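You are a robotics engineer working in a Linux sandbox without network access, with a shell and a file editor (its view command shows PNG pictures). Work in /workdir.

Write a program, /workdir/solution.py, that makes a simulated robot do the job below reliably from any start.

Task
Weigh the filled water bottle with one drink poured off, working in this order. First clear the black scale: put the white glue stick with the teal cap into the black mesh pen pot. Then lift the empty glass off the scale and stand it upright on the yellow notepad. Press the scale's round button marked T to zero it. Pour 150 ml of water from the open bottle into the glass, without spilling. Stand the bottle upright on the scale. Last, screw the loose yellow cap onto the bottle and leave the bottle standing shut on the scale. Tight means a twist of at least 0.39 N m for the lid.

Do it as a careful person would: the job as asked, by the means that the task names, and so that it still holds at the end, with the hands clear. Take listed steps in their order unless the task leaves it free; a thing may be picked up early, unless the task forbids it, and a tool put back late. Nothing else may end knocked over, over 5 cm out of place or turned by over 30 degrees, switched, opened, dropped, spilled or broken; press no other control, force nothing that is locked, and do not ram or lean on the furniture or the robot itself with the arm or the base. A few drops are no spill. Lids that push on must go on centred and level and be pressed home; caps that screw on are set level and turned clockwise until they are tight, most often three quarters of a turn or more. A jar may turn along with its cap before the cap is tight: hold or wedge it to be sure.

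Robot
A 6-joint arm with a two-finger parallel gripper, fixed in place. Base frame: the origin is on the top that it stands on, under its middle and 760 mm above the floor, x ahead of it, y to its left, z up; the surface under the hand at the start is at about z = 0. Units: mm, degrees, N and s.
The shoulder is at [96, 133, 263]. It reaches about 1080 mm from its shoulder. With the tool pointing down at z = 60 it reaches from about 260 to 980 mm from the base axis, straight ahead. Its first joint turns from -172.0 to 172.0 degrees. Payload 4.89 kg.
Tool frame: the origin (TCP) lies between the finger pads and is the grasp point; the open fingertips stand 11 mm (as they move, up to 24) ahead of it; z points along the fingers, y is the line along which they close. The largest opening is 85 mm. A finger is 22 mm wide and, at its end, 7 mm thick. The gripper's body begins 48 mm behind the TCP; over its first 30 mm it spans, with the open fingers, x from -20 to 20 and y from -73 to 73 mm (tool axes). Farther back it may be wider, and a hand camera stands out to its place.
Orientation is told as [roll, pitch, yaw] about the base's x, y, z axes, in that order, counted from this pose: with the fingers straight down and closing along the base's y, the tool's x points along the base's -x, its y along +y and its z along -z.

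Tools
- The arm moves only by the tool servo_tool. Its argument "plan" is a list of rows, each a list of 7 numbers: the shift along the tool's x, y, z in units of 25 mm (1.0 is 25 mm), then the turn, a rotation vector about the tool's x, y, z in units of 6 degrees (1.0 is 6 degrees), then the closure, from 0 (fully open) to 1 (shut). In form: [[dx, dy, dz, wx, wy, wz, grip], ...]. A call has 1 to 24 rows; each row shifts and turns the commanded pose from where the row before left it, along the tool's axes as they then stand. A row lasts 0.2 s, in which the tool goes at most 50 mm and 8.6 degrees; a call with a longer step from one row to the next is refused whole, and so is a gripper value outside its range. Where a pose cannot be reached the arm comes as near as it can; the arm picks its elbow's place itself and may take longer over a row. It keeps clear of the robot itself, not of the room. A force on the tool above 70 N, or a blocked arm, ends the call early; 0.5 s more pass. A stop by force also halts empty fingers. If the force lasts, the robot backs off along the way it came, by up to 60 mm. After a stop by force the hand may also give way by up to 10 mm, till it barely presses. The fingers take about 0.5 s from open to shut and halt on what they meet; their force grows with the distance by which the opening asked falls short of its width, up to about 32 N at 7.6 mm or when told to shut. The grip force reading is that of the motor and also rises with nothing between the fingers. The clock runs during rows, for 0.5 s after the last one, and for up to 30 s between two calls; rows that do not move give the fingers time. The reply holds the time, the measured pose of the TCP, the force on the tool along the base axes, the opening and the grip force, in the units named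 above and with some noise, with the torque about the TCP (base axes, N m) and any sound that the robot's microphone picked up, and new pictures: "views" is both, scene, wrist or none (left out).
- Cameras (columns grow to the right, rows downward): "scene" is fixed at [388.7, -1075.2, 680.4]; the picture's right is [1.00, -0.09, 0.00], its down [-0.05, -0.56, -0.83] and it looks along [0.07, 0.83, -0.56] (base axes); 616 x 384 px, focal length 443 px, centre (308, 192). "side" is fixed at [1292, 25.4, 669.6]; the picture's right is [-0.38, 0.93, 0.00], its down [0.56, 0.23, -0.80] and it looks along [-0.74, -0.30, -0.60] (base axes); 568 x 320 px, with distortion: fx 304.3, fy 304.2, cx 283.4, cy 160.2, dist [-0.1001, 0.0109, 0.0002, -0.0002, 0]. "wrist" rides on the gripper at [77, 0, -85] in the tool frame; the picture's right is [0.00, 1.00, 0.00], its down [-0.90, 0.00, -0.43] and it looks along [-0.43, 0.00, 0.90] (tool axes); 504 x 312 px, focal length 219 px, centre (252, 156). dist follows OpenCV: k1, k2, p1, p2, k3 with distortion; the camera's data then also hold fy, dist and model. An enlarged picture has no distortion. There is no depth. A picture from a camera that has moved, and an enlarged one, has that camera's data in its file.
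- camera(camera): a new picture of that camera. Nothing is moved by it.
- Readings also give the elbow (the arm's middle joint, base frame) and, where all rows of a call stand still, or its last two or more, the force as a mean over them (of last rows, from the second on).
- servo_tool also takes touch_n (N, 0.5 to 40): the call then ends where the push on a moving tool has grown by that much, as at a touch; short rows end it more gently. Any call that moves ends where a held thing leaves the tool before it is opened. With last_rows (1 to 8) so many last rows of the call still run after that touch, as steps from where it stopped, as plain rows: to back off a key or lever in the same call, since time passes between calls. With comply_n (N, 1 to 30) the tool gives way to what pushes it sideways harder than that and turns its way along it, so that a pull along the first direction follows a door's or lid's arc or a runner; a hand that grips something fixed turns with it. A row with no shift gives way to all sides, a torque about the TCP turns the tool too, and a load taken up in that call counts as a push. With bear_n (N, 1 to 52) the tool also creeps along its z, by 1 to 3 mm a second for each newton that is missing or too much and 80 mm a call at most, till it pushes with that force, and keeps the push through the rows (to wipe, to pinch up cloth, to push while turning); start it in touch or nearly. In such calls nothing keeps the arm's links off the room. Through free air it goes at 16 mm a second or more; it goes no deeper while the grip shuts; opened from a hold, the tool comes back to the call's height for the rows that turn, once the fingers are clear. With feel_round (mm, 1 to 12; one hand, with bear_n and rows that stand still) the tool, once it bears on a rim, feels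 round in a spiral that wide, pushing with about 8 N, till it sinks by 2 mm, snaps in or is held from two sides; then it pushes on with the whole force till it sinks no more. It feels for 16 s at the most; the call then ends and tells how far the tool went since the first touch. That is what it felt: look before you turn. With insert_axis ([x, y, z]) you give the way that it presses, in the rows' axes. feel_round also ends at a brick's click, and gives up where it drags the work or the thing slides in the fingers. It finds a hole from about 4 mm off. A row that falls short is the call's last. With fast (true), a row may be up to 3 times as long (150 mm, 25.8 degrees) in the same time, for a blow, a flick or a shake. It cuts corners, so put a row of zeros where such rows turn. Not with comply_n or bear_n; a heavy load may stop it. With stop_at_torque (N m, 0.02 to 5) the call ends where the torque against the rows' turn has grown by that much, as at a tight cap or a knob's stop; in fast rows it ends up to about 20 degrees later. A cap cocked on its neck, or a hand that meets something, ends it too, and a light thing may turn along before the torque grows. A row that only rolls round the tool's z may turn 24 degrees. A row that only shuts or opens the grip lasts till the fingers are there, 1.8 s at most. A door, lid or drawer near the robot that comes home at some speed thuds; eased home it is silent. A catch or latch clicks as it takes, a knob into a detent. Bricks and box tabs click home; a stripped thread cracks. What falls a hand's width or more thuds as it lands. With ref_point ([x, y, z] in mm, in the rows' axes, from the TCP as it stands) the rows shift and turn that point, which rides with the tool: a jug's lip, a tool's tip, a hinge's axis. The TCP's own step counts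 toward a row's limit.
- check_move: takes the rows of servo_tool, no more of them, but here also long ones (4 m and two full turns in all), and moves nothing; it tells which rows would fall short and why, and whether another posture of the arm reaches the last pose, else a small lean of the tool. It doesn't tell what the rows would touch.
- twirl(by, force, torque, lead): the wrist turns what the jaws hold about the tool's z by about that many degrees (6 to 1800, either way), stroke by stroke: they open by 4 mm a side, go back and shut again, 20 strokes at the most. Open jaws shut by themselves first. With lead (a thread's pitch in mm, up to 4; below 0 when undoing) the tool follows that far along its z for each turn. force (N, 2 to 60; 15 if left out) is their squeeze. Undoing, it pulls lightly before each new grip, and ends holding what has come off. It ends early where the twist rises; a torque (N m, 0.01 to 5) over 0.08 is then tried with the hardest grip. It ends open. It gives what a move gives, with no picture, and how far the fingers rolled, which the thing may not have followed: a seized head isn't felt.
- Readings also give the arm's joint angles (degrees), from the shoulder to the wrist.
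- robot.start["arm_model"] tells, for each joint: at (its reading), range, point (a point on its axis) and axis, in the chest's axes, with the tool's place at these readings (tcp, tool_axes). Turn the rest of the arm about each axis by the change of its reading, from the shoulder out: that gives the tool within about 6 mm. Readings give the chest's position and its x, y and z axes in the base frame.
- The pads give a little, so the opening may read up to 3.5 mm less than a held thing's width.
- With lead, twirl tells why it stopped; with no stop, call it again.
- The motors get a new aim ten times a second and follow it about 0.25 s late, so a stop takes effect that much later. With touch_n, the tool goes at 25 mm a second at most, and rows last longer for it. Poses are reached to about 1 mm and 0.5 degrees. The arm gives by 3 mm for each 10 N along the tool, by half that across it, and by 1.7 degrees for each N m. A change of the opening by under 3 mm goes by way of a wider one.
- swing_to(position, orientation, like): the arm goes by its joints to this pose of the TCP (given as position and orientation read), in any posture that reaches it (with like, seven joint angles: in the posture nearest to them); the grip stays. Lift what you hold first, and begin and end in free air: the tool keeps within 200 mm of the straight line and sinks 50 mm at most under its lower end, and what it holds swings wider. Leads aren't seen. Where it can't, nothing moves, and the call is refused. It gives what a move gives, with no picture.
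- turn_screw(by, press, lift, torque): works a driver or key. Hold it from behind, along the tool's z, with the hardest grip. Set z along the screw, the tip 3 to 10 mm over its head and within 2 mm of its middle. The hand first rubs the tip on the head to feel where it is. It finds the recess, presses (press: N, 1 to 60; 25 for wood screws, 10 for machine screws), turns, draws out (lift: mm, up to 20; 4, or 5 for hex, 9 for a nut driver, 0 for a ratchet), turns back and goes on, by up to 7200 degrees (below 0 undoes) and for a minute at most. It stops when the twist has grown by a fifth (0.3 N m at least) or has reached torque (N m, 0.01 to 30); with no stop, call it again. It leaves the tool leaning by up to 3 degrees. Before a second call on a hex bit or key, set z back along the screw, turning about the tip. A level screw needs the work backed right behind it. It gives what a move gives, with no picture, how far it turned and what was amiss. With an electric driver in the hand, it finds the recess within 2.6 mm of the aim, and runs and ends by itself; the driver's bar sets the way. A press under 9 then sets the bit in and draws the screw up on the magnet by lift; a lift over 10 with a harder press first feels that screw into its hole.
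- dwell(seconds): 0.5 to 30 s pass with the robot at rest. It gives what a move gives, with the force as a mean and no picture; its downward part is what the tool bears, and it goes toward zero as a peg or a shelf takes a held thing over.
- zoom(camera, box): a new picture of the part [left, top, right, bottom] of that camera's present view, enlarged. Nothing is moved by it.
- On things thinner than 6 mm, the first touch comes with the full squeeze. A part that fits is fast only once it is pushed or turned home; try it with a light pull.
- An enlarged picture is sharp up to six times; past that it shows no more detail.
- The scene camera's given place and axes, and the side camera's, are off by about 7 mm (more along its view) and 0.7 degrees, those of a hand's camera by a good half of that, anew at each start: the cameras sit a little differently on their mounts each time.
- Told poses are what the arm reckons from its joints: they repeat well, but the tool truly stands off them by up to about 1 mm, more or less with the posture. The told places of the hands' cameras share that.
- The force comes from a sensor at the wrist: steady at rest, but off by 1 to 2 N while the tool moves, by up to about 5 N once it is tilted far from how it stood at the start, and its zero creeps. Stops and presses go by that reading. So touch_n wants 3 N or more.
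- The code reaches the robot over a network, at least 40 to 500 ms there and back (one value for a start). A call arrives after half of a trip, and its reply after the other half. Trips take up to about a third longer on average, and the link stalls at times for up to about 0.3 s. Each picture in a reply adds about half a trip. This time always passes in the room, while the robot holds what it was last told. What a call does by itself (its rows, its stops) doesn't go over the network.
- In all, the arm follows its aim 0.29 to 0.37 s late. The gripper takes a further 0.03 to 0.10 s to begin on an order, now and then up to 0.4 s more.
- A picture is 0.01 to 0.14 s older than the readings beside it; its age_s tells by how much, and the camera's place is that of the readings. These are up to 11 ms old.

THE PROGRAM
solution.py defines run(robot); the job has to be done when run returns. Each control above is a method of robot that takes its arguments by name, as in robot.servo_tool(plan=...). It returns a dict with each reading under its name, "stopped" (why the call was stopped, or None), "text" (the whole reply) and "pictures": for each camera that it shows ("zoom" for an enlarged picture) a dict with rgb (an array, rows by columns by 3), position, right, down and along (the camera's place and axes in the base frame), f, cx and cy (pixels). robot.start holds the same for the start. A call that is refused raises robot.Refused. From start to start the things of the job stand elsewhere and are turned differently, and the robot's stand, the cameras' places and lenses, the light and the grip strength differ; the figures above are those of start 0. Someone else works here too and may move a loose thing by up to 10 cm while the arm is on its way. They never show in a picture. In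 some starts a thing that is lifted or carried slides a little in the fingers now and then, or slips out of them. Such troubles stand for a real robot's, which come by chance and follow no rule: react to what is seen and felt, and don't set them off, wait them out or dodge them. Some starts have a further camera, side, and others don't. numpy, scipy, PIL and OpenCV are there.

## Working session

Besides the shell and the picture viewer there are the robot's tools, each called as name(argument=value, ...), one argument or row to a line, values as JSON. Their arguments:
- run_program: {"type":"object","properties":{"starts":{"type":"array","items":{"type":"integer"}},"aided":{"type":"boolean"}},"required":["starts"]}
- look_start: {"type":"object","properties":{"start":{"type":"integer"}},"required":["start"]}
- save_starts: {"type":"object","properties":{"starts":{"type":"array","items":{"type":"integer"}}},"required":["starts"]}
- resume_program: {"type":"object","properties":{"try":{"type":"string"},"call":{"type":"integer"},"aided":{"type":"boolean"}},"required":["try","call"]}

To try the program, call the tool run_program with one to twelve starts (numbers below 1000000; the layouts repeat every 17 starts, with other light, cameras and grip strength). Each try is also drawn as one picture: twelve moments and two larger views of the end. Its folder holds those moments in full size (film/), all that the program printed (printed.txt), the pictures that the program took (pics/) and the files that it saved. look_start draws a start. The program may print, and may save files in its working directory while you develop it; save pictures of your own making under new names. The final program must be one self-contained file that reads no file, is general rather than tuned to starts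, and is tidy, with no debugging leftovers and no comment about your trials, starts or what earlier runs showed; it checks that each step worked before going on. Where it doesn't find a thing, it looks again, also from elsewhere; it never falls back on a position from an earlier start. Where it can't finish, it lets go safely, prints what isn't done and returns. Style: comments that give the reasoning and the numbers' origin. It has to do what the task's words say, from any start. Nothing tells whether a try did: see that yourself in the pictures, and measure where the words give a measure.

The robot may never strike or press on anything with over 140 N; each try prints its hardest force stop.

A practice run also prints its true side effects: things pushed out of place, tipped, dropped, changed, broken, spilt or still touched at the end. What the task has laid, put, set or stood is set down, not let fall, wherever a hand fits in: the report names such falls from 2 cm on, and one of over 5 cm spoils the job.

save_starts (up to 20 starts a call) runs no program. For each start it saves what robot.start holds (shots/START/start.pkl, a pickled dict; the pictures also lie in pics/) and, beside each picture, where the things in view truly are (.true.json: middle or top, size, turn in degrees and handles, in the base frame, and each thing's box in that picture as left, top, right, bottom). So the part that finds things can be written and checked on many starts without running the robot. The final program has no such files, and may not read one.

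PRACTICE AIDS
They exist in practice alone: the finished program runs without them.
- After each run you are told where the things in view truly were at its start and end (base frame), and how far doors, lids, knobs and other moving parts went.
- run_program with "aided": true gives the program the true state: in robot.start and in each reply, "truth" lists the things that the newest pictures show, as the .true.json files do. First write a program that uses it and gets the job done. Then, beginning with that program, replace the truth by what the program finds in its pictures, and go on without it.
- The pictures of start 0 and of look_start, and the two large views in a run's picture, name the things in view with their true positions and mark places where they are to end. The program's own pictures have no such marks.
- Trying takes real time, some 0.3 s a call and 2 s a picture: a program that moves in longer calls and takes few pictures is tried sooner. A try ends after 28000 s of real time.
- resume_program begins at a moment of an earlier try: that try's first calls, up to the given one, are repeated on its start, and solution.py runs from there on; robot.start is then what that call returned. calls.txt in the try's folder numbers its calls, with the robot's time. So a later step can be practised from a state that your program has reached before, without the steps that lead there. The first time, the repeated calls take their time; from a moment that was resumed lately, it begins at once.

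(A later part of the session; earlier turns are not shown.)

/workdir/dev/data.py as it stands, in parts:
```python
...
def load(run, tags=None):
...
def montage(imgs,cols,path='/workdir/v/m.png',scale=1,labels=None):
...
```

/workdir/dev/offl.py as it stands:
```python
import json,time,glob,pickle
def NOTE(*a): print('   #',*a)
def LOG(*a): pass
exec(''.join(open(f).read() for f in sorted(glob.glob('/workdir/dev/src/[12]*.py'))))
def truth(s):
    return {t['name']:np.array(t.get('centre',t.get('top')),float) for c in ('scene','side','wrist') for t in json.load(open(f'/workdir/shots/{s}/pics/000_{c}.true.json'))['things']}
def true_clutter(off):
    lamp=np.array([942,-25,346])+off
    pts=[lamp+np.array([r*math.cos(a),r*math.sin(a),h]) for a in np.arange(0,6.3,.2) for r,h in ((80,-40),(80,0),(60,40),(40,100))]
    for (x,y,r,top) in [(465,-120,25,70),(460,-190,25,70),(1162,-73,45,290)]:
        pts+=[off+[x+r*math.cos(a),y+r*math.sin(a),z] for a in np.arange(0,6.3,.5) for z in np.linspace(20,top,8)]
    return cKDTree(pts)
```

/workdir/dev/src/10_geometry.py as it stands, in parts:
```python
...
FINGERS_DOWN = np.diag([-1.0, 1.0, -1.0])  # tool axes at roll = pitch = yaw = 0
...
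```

View /workdir/v/m.png

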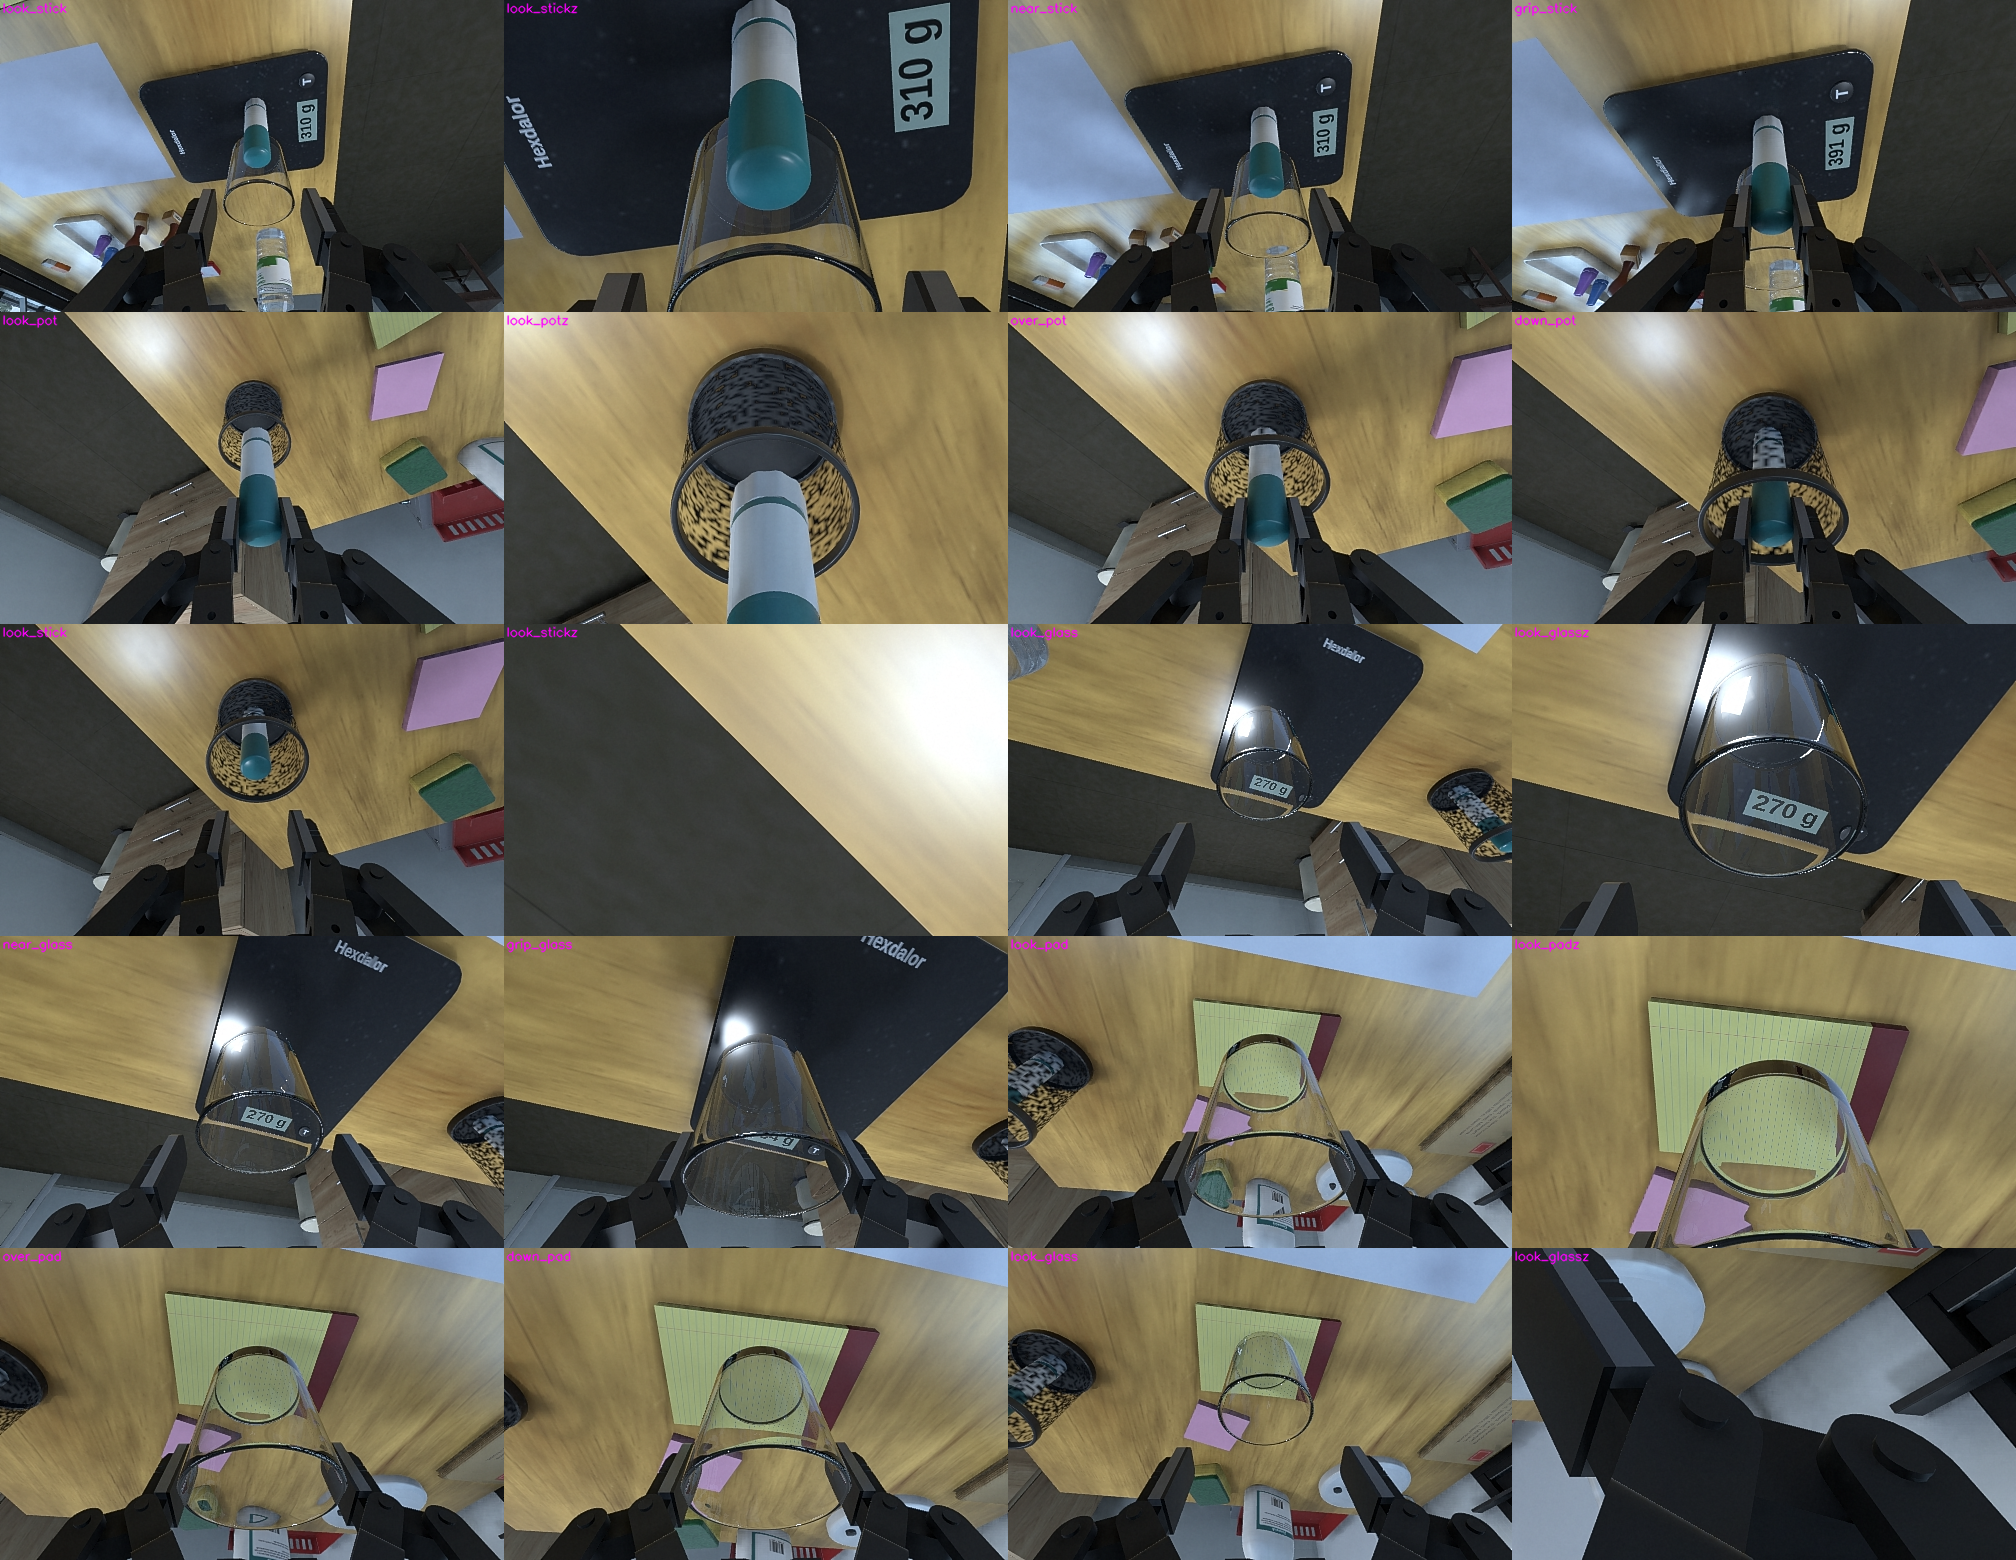

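View /workdir/v/m2.png

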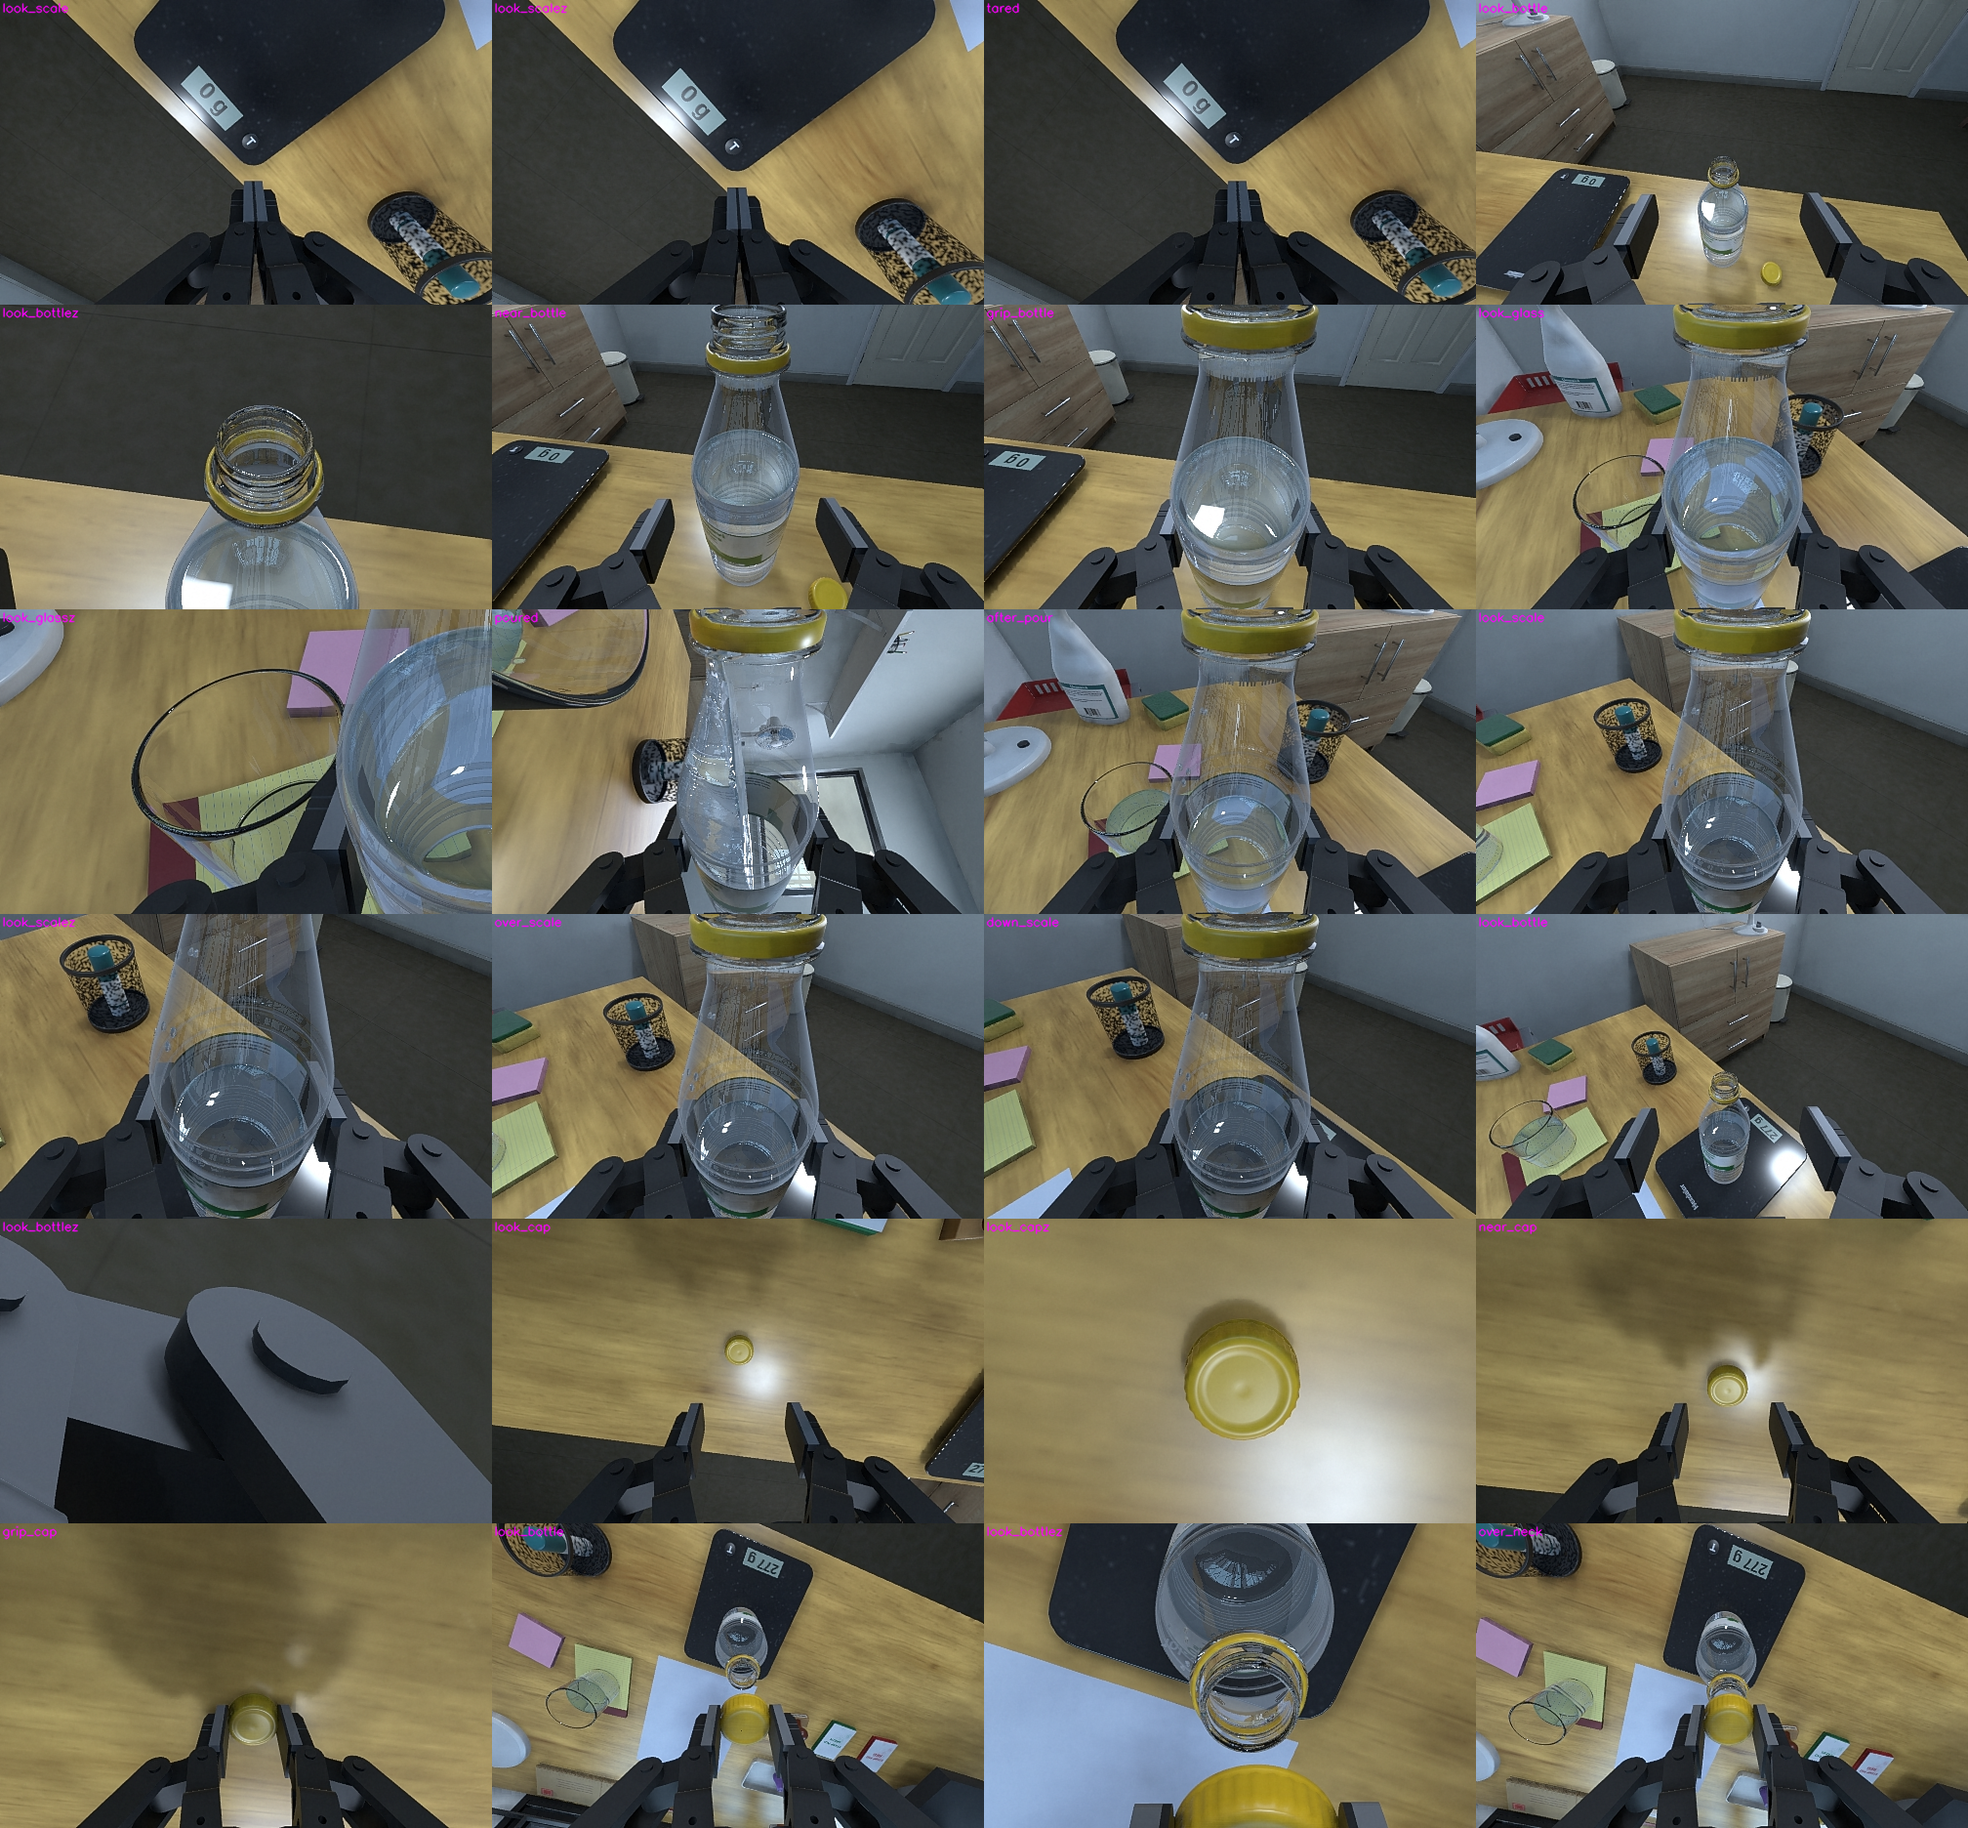

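```bash
cd /workdir/dev; cat > t6.py <<'EOF'
exec(open('offl.py').read())
from data import *
for s in range(17):
    st=pickle.load(open(f'/workdir/shots/{s}/start.pkl','rb')); p=st['pictures']['wrist']
    R=Rotation.from_euler('xyz',st['orientation'],degrees=True).as_matrix()@FINGERS_DOWN
    print(s,p['rgb'].shape,p['f'],p['cx'],p['cy'],p.get('dist'),(R.T@(np.array(p['position'])-st['position'])).round(1),(R.T@p['along']).round(3),list(st['pictures']), end=' | ' if s%2==0 else '\n')
imgs=[]
for r in ('013_start5','013_start7','013_start2','013_start8'):
    S=load(r,'rowB|outB|out|rowA'); m=np.mean([s['pic']['rgb'] for s in S],0)[170:]
    imgs.append(255*(m/255)**0.6)
montage(imgs,1,scale=3)
EOF
python3 t6.py
```

```text
0 (312, 504, 3) 218.9 252.0 156.0 None [ 77.6   0.8 -84.1] [-0.43   0.     0.903] ['scene', 'wrist', 'side'] | 1 (312, 504, 3) 218.9 252.0 156.0 None [ 75.9  -0.1 -84.1] [-0.431 -0.     0.902] ['scene', 'wrist', 'side']
2 (312, 504, 3) 218.9 252.0 156.0 None [ 76.1  -0.4 -83.9] [-0.43   0.001  0.903] ['scene', 'wrist', 'side'] | 3 (312, 504, 3) 218.9 252.0 156.0 None [ 77.2   0.8 -84. ] [-0.43   0.002  0.903] ['scene', 'wrist', 'side']
4 (312, 504, 3) 218.9 252.0 156.0 None [ 75.7  -0.2 -84.2] [-0.428  0.001  0.904] ['scene', 'wrist', 'side'] | 5 (312, 504, 3) 218.9 252.0 156.0 None [ 76.5  -0.5 -84.3] [-0.428 -0.001  0.904] ['scene', 'wrist', 'side']
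6 (312, 504, 3) 218.9 252.0 156.0 None [ 76.8  -0.6 -84. ] [-0.43   0.001  0.903] ['scene', 'wrist', 'side'] | 7 (312, 504, 3) 218.9 252.0 156.0 None [ 77.6   0.1 -84.2] [-0.431  0.002  0.902] ['scene', 'wrist', 'side']
8 (312, 504, 3) 218.9 252.0 156.0 None [ 76.5   1.1 -84.5] [-0.431 -0.     0.902] ['scene', 'wrist', 'side'] | 9 (312, 504, 3) 218.9 252.0 156.0 None [ 77.6  -0.6 -84.2] [-0.429 -0.001  0.903] ['scene', 'wrist', 'side']
10 (312, 504, 3) 218.9 252.0 156.0 None [ 77.4   1.1 -84. ] [-0.432 -0.     0.902] ['scene', 'wrist', 'side'] | 11 (312, 504, 3) 218.9 252.0 156.0 None [ 76.8  -0.5 -84.1] [-0.432 -0.     0.902] ['scene', 'wrist', 'side']
12 (312, 504, 3) 218.9 252.0 156.0 None [ 76.9   1.1 -83.9] [-0.432 -0.     0.902] ['scene', 'wrist', 'side'] | 13 (312, 504, 3) 218.9 252.0 156.0 None [ 77.7   0.8 -83. ] [-0.432 -0.     0.902] ['scene', 'wrist', 'side']
14 (312, 504, 3) 218.9 252.0 156.0 None [ 76.5  -0.7 -84.1] [-0.43  -0.001  0.903] ['scene', 'wrist', 'side'] | 15 (312, 504, 3) 218.9 252.0 156.0 None [ 77.6  -0.1 -84.3] [-0.429 -0.     0.903] ['scene', 'wrist', 'side']
16 (312, 504, 3) 218.9 252.0 156.0 None [ 77.2   0.9 -84. ] [-0.43  -0.002  0.903] ['scene', 'wrist', 'side'] | 
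```

View /workdir/v/m.png

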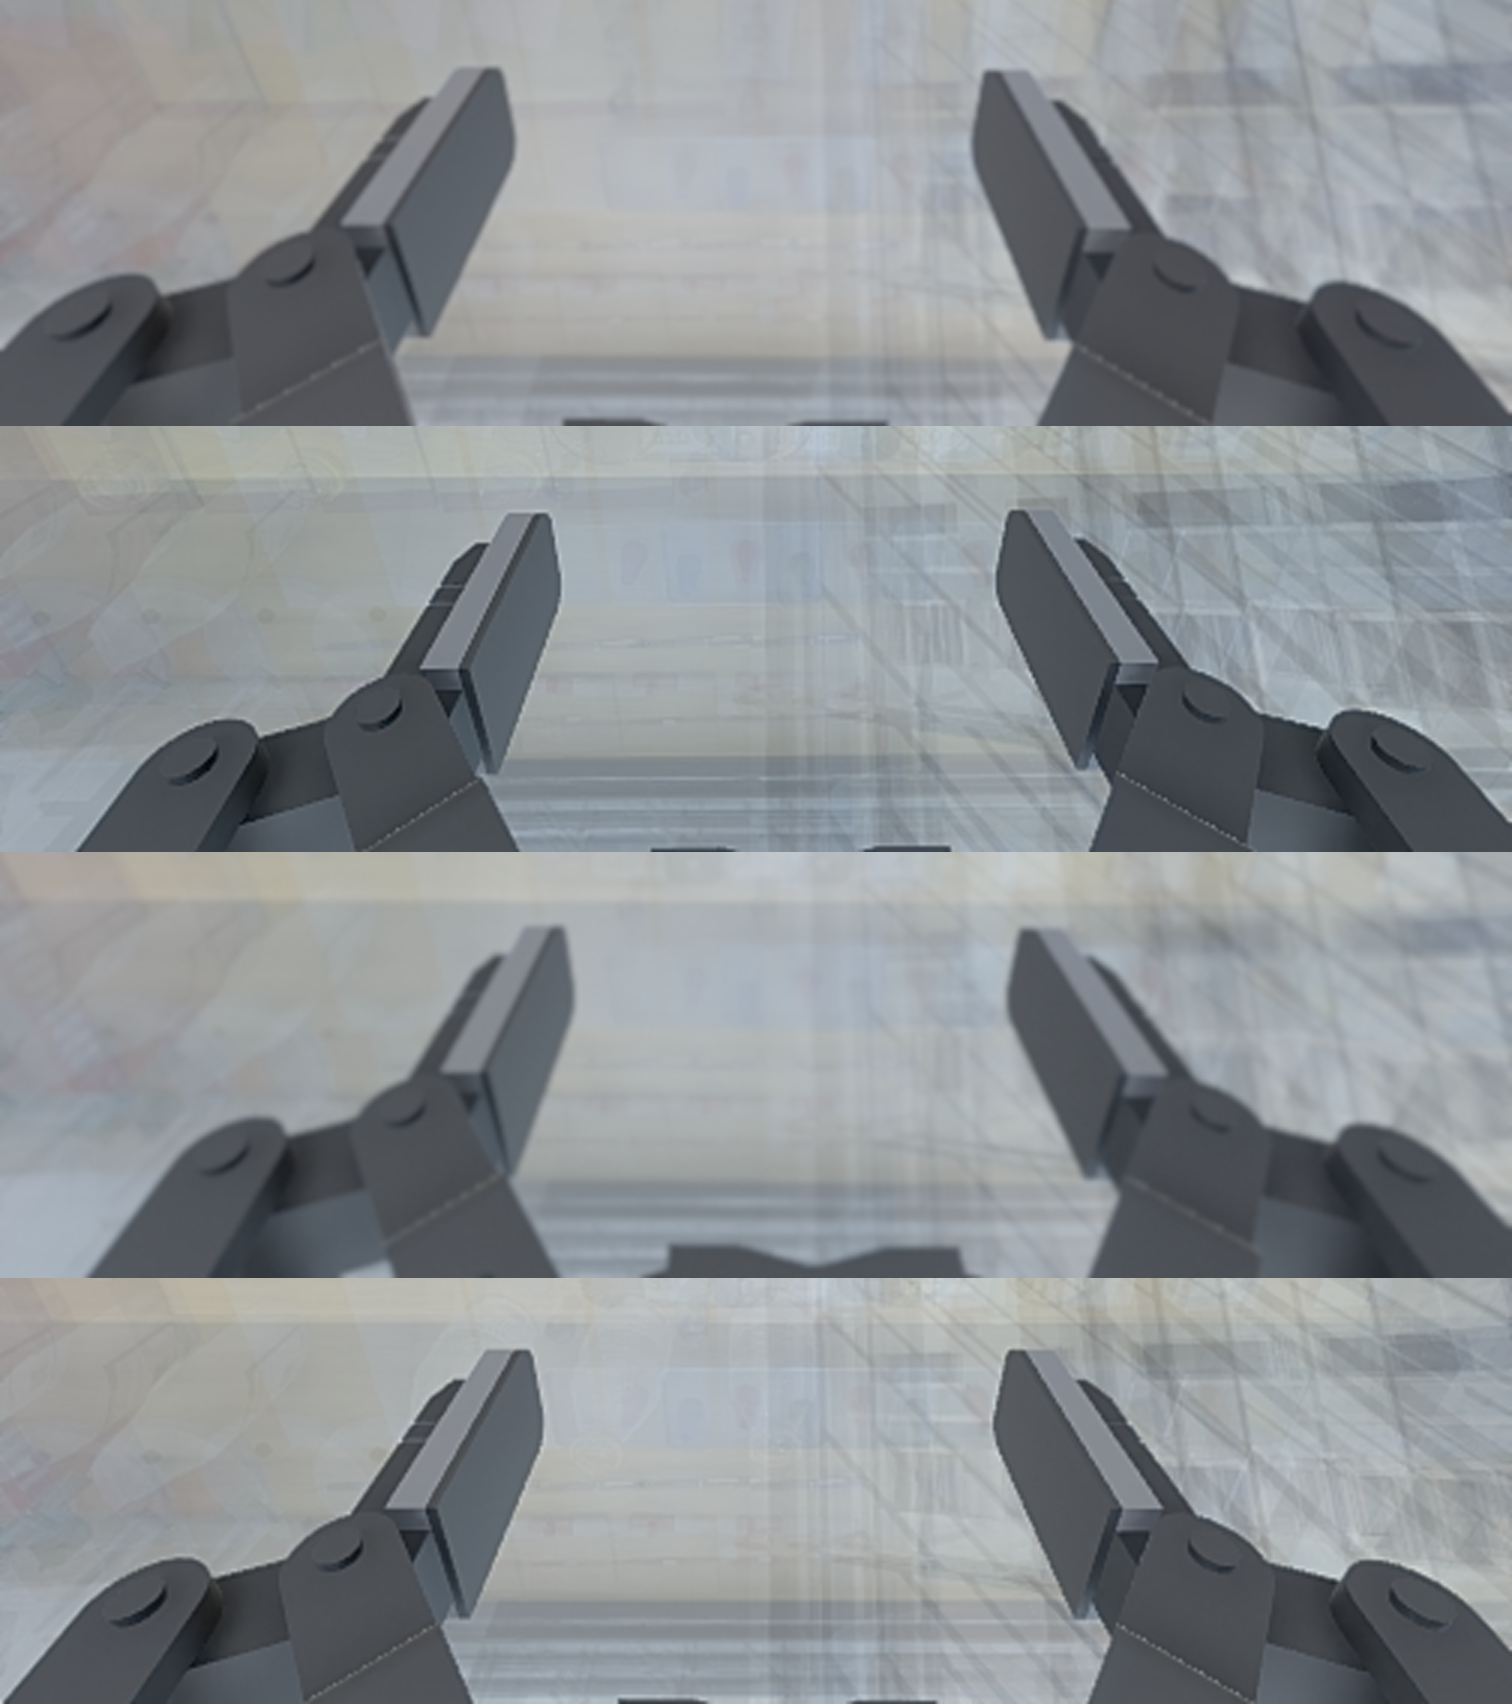

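```bash
cd /workdir; ls; ls dev dev/src runs; wc -l dev/src/*.py dev/*.py; cat dev/build.sh
```

```text
dev
mont.py
pics
plot.py
runs
shots
show_truth.py
solution.py
start0
v
dev:
base0.py
build.sh
data.py
devlog.py
e1.py
e2.py
e3.py
e4.py
e5.py
e6.py
e7.py
e8.py
eye_truth.py
offl.py
pourlib.py
slides.py
src
src_old1
summ.py
t1.py
t2.py
t3.py
t4.py
t5.py
t6.py
tri.py

dev/src:
10_geometry.py
15_things.py
20_kin.py
25_room.py
27_paths.py
28_ways.py
30_arm.py
50_job.py

runs:
002_start0
003_start0
003_start3
004_start6
005_start7
006_start7
007_start7
008_start7
009_start7
010_start7
011_start0
011_start1
012_start0
012_start1
013_start0
013_start2
013_start3
013_start4
013_start5
013_start6
013_start7
013_start8
   83 dev/src/10_geometry.py
   23 dev/src/15_things.py
   99 dev/src/20_kin.py
   57 dev/src/25_room.py
  139 dev/src/27_paths.py
  174 dev/src/28_ways.py
   96 dev/src/30_arm.py
  227 dev/src/50_job.py
   53 dev/base0.py
   23 dev/data.py
   31 dev/devlog.py
   27 dev/e1.py
   28 dev/e2.py
   57 dev/e3.py
   45 dev/e4.py
   29 dev/e5.py
   20 dev/e6.py
   24 dev/e7.py
   27 dev/e8.py
   63 dev/eye_truth.py
   12 dev/offl.py
   41 dev/pourlib.py
   14 dev/slides.py
   10 dev/summ.py
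   23 dev/t1.py
    7 dev/t2.py
   16 dev/t3.py
   18 dev/t4.py
    9 dev/t5.py
   11 dev/t6.py
   24 dev/tri.py
 1510 total
#!/bin/bash
# usage: build.sh aided|dev
cd /workdir/dev
if [ "$1" = aided ]; then cat src/[123]*.py devlog.py eye_truth.py src/5*.py > ../solution.py
else cat src/[123]*.py devlog.py src/[45]*.py > ../solution.py; fi
python3 -m py_compile ../solution.py && wc -l ../solution.py; rm -rf ../__pycache__
```

```bash
cd /workdir/dev/src; cat 10_geometry.py 15_things.py 20_kin.py 25_room.py
```

```text
import itertools
import math
from collections import namedtuple

import cv2
import numpy as np
from scipy import ndimage, optimize
from scipy.spatial import cKDTree
from scipy.spatial.transform import Rotation

UP = np.array([0.0, 0.0, 1.0])
FINGERS_DOWN = np.diag([-1.0, 1.0, -1.0])  # tool axes at roll = pitch = yaw = 0


class Trouble(Exception):
    """A step could not be done; the text says why."""


# --------------------------------------------------------------------------
# Geometry. A pose is (position, axes); a path is (positions, axes) as arrays.
# --------------------------------------------------------------------------

def turn(axis, degrees):
    axis = np.asarray(axis, float)
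    return Rotation.from_rotvec(axis / np.linalg.norm(axis) * math.radians(degrees)).as_matrix()


def heading(degrees):
    return np.array([math.cos(math.radians(degrees)), math.sin(math.radians(degrees)), 0.0])


def bearing(vector):
    return math.degrees(math.atan2(vector[1], vector[0]))


def wrap(degrees):
    return (degrees + 180.0) % 360.0 - 180.0


def at_height(point, z):
    return np.array([point[0], point[1], z], float)


def apart(a, b):
    """Horizontal distance."""
    return math.hypot(a[0] - b[0], a[1] - b[1])


def tool_axes(azimuth, lean, camera_on_top=False):
    """Fingers leaning `lean` degrees from straight down towards `azimuth`, closing level."""
    axes = turn(UP, azimuth) @ turn([0, 1, 0], -lean) @ FINGERS_DOWN
    return axes @ turn(UP, 180) if camera_on_top else axes


def straight(start, end, step=12.0):
    """Path along a straight line, turning the short way, sampled every `step` mm or 3 degrees."""
    spin = Rotation.from_matrix(start[1].T @ end[1]).as_rotvec()
    count = max(np.linalg.norm(end[0] - start[0]) / step, np.degrees(np.linalg.norm(spin)) / 3)
    share = np.linspace(0, 1, int(count) + 2)[:, None]
    return (start[0] + share * (end[0] - start[0]),
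            start[1] @ Rotation.from_rotvec(share * spin).as_matrix())


def chain(*paths):
    return np.concatenate([p[0] for p in paths]), np.concatenate([p[1] for p in paths])


def through(*poses):
    return chain(*[straight(a, b) for a, b in zip(poses, poses[1:])])


def backwards(path):
    return path[0][::-1], path[1][::-1]


def pose_of(path, index):
    return path[0][index], path[1][index]


def shifted(pose, by):
    return pose[0] + by, pose[1]


# --------------------------------------------------------------------------
# The things of the job: their make, in mm. Where they are comes from pictures alone.
# Each is given by its foot, the middle of its underside.
# --------------------------------------------------------------------------

STICK_RADIUS, STICK_HEIGHT, STICK_CAP = 12.3, 97.0, 42.0
POT_RADIUS, POT_HEIGHT, POT_FLOOR = 40.0, 98.0, 4.0
GLASS_RADIUS, GLASS_HEIGHT = 39.0, 92.0
PAD_SIZE, PAD_HEIGHT = (105.0, 148.0), 8.0
SCALE_SIZE, SCALE_HEIGHT = (170.0, 220.0), 18.0
# Places on the scale, from its middle: to the right and away from someone who reads it.
PAN, BUTTON, DISPLAY = (0.0, 18.0), (55.0, -86.0), (-10.0, -86.0)
BUTTON_HEIGHT, BUTTON_TRAVEL = 21.0, 2.0
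CAP_RADIUS, CAP_HEIGHT = 16.0, 13.0
BOTTLE_HEIGHT, LIP_RADIUS = 213.0, 13.0
COLLAR_RADIUS, COLLAR_HEIGHT = 15.5, 200.0  # the yellow ring under the thread
BOTTLE_OUTLINE = np.array([(0, 32), (140, 32), (190, 16.5), (202, 16.5), (203, 14), (213, 14)])

# Upright cylinders (radius, height) that enclose each thing, for the collision tests.
BULK = {"stick": [(13, STICK_HEIGHT)], "pot": [(41, POT_HEIGHT + 4)], "cap": [(17, CAP_HEIGHT)],
        "glass": [(41, GLASS_HEIGHT)], "bottle": [(33, 165), (22, 190), (18, BOTTLE_HEIGHT + 4)]}


# --------------------------------------------------------------------------
# The arm's kinematics and shape. Lengths are those of robot.start["arm_model"].
# Joints: base, shoulder, elbow, wrist 1, wrist 2, wrist 3, in degrees as read.
# --------------------------------------------------------------------------

SHOULDER = np.array([60.0, 0.0, 263.0])  # where the first two axes cross
UPPER_ARM, FOREARM, WRIST_SIDE, WRIST_LINK, HAND = 425.0, 392.0, 134.0, 100.0, 242.0
# The model's ranges, a few degrees short of each end, and short of the stretched elbow.
JOINT_LOW = np.array([-165.0, -90.0, 10.0, -60.0, -165.0, -171.0])
JOINT_HIGH = np.array([165.0, 107.0, 158.0, 268.0, 165.0, 171.0])
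WRIST_LOCK = 0.25  # sine of wrist 2 below which wrists 1 and 3 line up and would spin


def arm_frames(joints):
    """Points and directions of the links for an array of joint sets."""
    q1, q2, q3, q4, q5, q6 = np.radians(np.atleast_2d(joints)).T[:, :, None]
    out = np.hstack([np.cos(q1), np.sin(q1), 0 * q1])
    left = np.cross(UP, out)

    def in_plane(angle):
        return out * np.sin(angle) + UP * np.cos(angle)

    elbow = SHOULDER + UPPER_ARM * in_plane(q2)
    wrist1 = elbow + FOREARM * in_plane(q2 + q3)
    link = in_plane(q2 + q3 - q4 + np.pi / 2)
    z = in_plane(q2 + q3 - q4 + np.pi) * np.sin(q5) + left * np.cos(q5)
    x = -link * np.cos(q6) - np.cross(z, link) * np.sin(q6)
    tcp = wrist1 + WRIST_SIDE * left + WRIST_LINK * link + HAND * z
    return dict(left=left, elbow=elbow, wrist1=wrist1, link=link, tcp=tcp,
                axes=np.stack([x, np.cross(z, x), z], axis=2))


def solve_joints(path, flipped):
    """Joint sets (elbow up) along a path, or None if the arm cannot follow it smoothly.

    With the wrist as at the start the arm reaches farthest with the fingers down. Flipped,
    wrist 1 is above the hand, so the hand can lie level close to the desk.
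    """
    tcp, axes = np.reshape(path[0], (-1, 3)), np.reshape(path[1], (-1, 3, 3))
    x, z = axes[:, :, 0], axes[:, :, 2]
    centre = tcp - HAND * z - SHOULDER
    radius = np.hypot(centre[:, 0], centre[:, 1])
    if radius.min() < WRIST_SIDE + 40:
        return None
    q1 = np.arctan2(centre[:, 1], centre[:, 0]) - np.arcsin(WRIST_SIDE / radius)
    out = np.stack([np.cos(q1), np.sin(q1), 0 * q1], axis=1)
    sign = -1.0 if flipped else 1.0
    q5 = sign * np.arccos(np.clip(np.sum(z * np.cross(UP, out), axis=1), -1, 1))
    pitch = np.arctan2(-sign * z[:, 2], sign * np.sum(z * out, axis=1))
    link = out * np.sin(pitch)[:, None] + UP * np.cos(pitch)[:, None]
    wrist1 = centre - WRIST_LINK * link
    ahead, high = np.sum(wrist1 * out, axis=1), wrist1[:, 2]
    bend = (ahead ** 2 + high ** 2 - UPPER_ARM ** 2 - FOREARM ** 2) / (2 * UPPER_ARM * FOREARM)
    if np.abs(bend).max() > 1 or np.abs(np.sin(q5)).min() < WRIST_LOCK:
        return None
    q3 = np.arccos(bend)
    q2 = np.arctan2(ahead, high) - np.arctan2(FOREARM * np.sin(q3), UPPER_ARM + FOREARM * bend)
    q6 = np.arctan2(-np.sum(x * np.cross(z, link), axis=1), -np.sum(x * link, axis=1))
    joints = np.degrees(np.stack([q1, q2, q3, q2 + q3 + np.pi / 2 - pitch, q5, q6], axis=1))
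    joints[:, 3] = (joints[:, 3] + 76) % 360 - 76  # the gap in its range lies at -76
    jumps = len(joints) > 1 and np.abs(np.diff(joints, axis=0)).max() > 25
    return None if jumps or (joints < JOINT_LOW).any() or (joints > JOINT_HIGH).any() else joints


def fingertip(opening):
    """How far the tips stand ahead of the TCP: they swing on 57 mm links, from 11 to 24 mm."""
    return math.sqrt(57.0 ** 2 - (opening / 2 - 6) ** 2) - 33.3


WRIST_BALLS, BODY_BALLS = 7, 11  # how many of the balls below stand for the wrist, the hand's body


def hand_balls(opening):
    """Balls (x, y, z, radius; tool axes) round the gripper, its camera and the last link."""
    tip, half = fingertip(opening), opening / 2
    balls = [(83, 0, -95, 21), (55, 0, -108, 13), (-42, 0, -100, 20), (-42, 0, -122, 20),
             (0, 0, -70, 25)] + [(0, 0, z, 43) for z in range(-108, -270, -32)]
    for side in (-1, 1):
        balls += [(5, side * (half + 3), tip - 6, 7), (-5, side * (half + 3), tip - 6, 7),
                  (0, side * (half + 5), tip - 20, 12), (0, side * (half + 8), tip - 38, 15),
                  (0, side * (half / 2 + 31), tip - 60, 20), (0, side * 50, -72, 24)]
    return np.array(balls, float)


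def arm_balls(joints, carried):
    """Centres (set, ball, 3) and radii of the arm's links and of balls that ride on the tool."""
    f = arm_frames(joints)
    side = f["wrist1"] + WRIST_SIDE * f["left"]
    links = [(SHOULDER + (f["elbow"] - SHOULDER) * s + 138 * f["left"], 64) for s in (.5, .75)]
    links += [(f["elbow"] + s * f["left"], 72) for s in (0, 70, 140)]
    links += [(f["elbow"] + (f["wrist1"] - f["elbow"]) * s, 54) for s in np.arange(1, 8) / 8]
    links += [(f["elbow"] + (f["wrist1"] - f["elbow"]) * 1.04, 58)]
    links += [(f["wrist1"] + s * f["left"], 52) for s in (-20, 30, 80)]
    links += [(side + s * f["link"], 50) for s in (-20, 20, 60)]
    riding = f["tcp"][:, None] + np.einsum("nij,mj->nmi", f["axes"], carried[:, :3])
    return (np.concatenate([np.stack([c for c, _ in links], axis=1), riding], axis=1),
            np.concatenate([[r for _, r in links], carried[:, 3]]))


class Room:
    """Where things stand, and how closely a planned path passes them."""

    # The robot's own column and the mast on its stand, as (x, y, radius, top), and the stand.
    FIXED = [(60, 0, 85, 330), (-81, -160, 45, 1500)]
    STAND_MIDDLE, STAND_HALF = np.array([15.0, -22.0, 50.0]), np.array([150.0, 170.0, 50.0])
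    WINDOW = 250.0  # y of the window's grille, which the elbow nears when the arm folds back

    def __init__(self):
        self.feet = {}       # thing -> its foot
        self.turns = {}      # scale or pad -> the bearing of its shorter side, left to right
        self.clutter = None  # search tree of points on everything else that stands up

    def on_scale(self, place, height):
        yaw = self.turns["scale"]
        return (at_height(self.feet["scale"], height)
                + place[0] * heading(yaw) + place[1] * heading(yaw + 90))

    def gaps(self, centres, radii, ignore):
        """Distance of each ball from the nearest obstacle above the desk."""
        box = np.abs(centres - self.STAND_MIDDLE) - self.STAND_HALF
        gap = np.linalg.norm(np.maximum(box, 0), axis=-1) + np.minimum(box.max(axis=-1), 0)
        gap = np.minimum(gap, self.WINDOW - centres[..., 1])
        standing = [(foot[0], foot[1], radius, foot[2] + height)
                    for name, foot in self.feet.items() if name not in ignore
                    for radius, height in BULK.get(name, ())]
        for x, y, radius, top in standing + self.FIXED:
            side = np.hypot(centres[..., 0] - x, centres[..., 1] - y) - radius
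            over = centres[..., 2] - top
            gap = np.minimum(gap, np.hypot(np.maximum(side, 0), np.maximum(over, 0))
                             + np.minimum(np.maximum(side, over), 0))
        if self.clutter is not None:
            gap = np.minimum(gap, self.clutter.query(centres, distance_upper_bound=115)[0])
        return gap - radii

    def clearance(self, path, flipped, opening, load=(), ignore=()):
        """Least gap at each pose of a path in mm; minus infinity if the arm cannot follow it.

        `load` holds balls round a carried thing. Only the links and the gripper's body are
        tested against the desk itself, since fingers and load are meant to go down to it.
        """
        joints = solve_joints(path, flipped)
        if joints is None:
            return np.array([-math.inf])
        carried = np.vstack([hand_balls(opening), np.reshape(load, (-1, 4))])
        centres, radii = arm_balls(joints, carried)
        links = len(radii) - len(carried)
        body = slice(0, links + BODY_BALLS)
        arm = slice(0, links - WRIST_BALLS)
        front = np.r_[links:links + BODY_BALLS - 4, links + BODY_BALLS:len(radii)]
        itself = (np.linalg.norm(centres[:, arm, None] - centres[:, None, front], axis=-1)
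                  - radii[arm, None] - radii[front])
        return np.min([self.gaps(centres[:, 2:], radii[2:], ignore).min(axis=1),
                       (centres[:, body, 2] - radii[body]).min(axis=1),
                       itself.min(axis=(1, 2)) + 10], axis=0)
```

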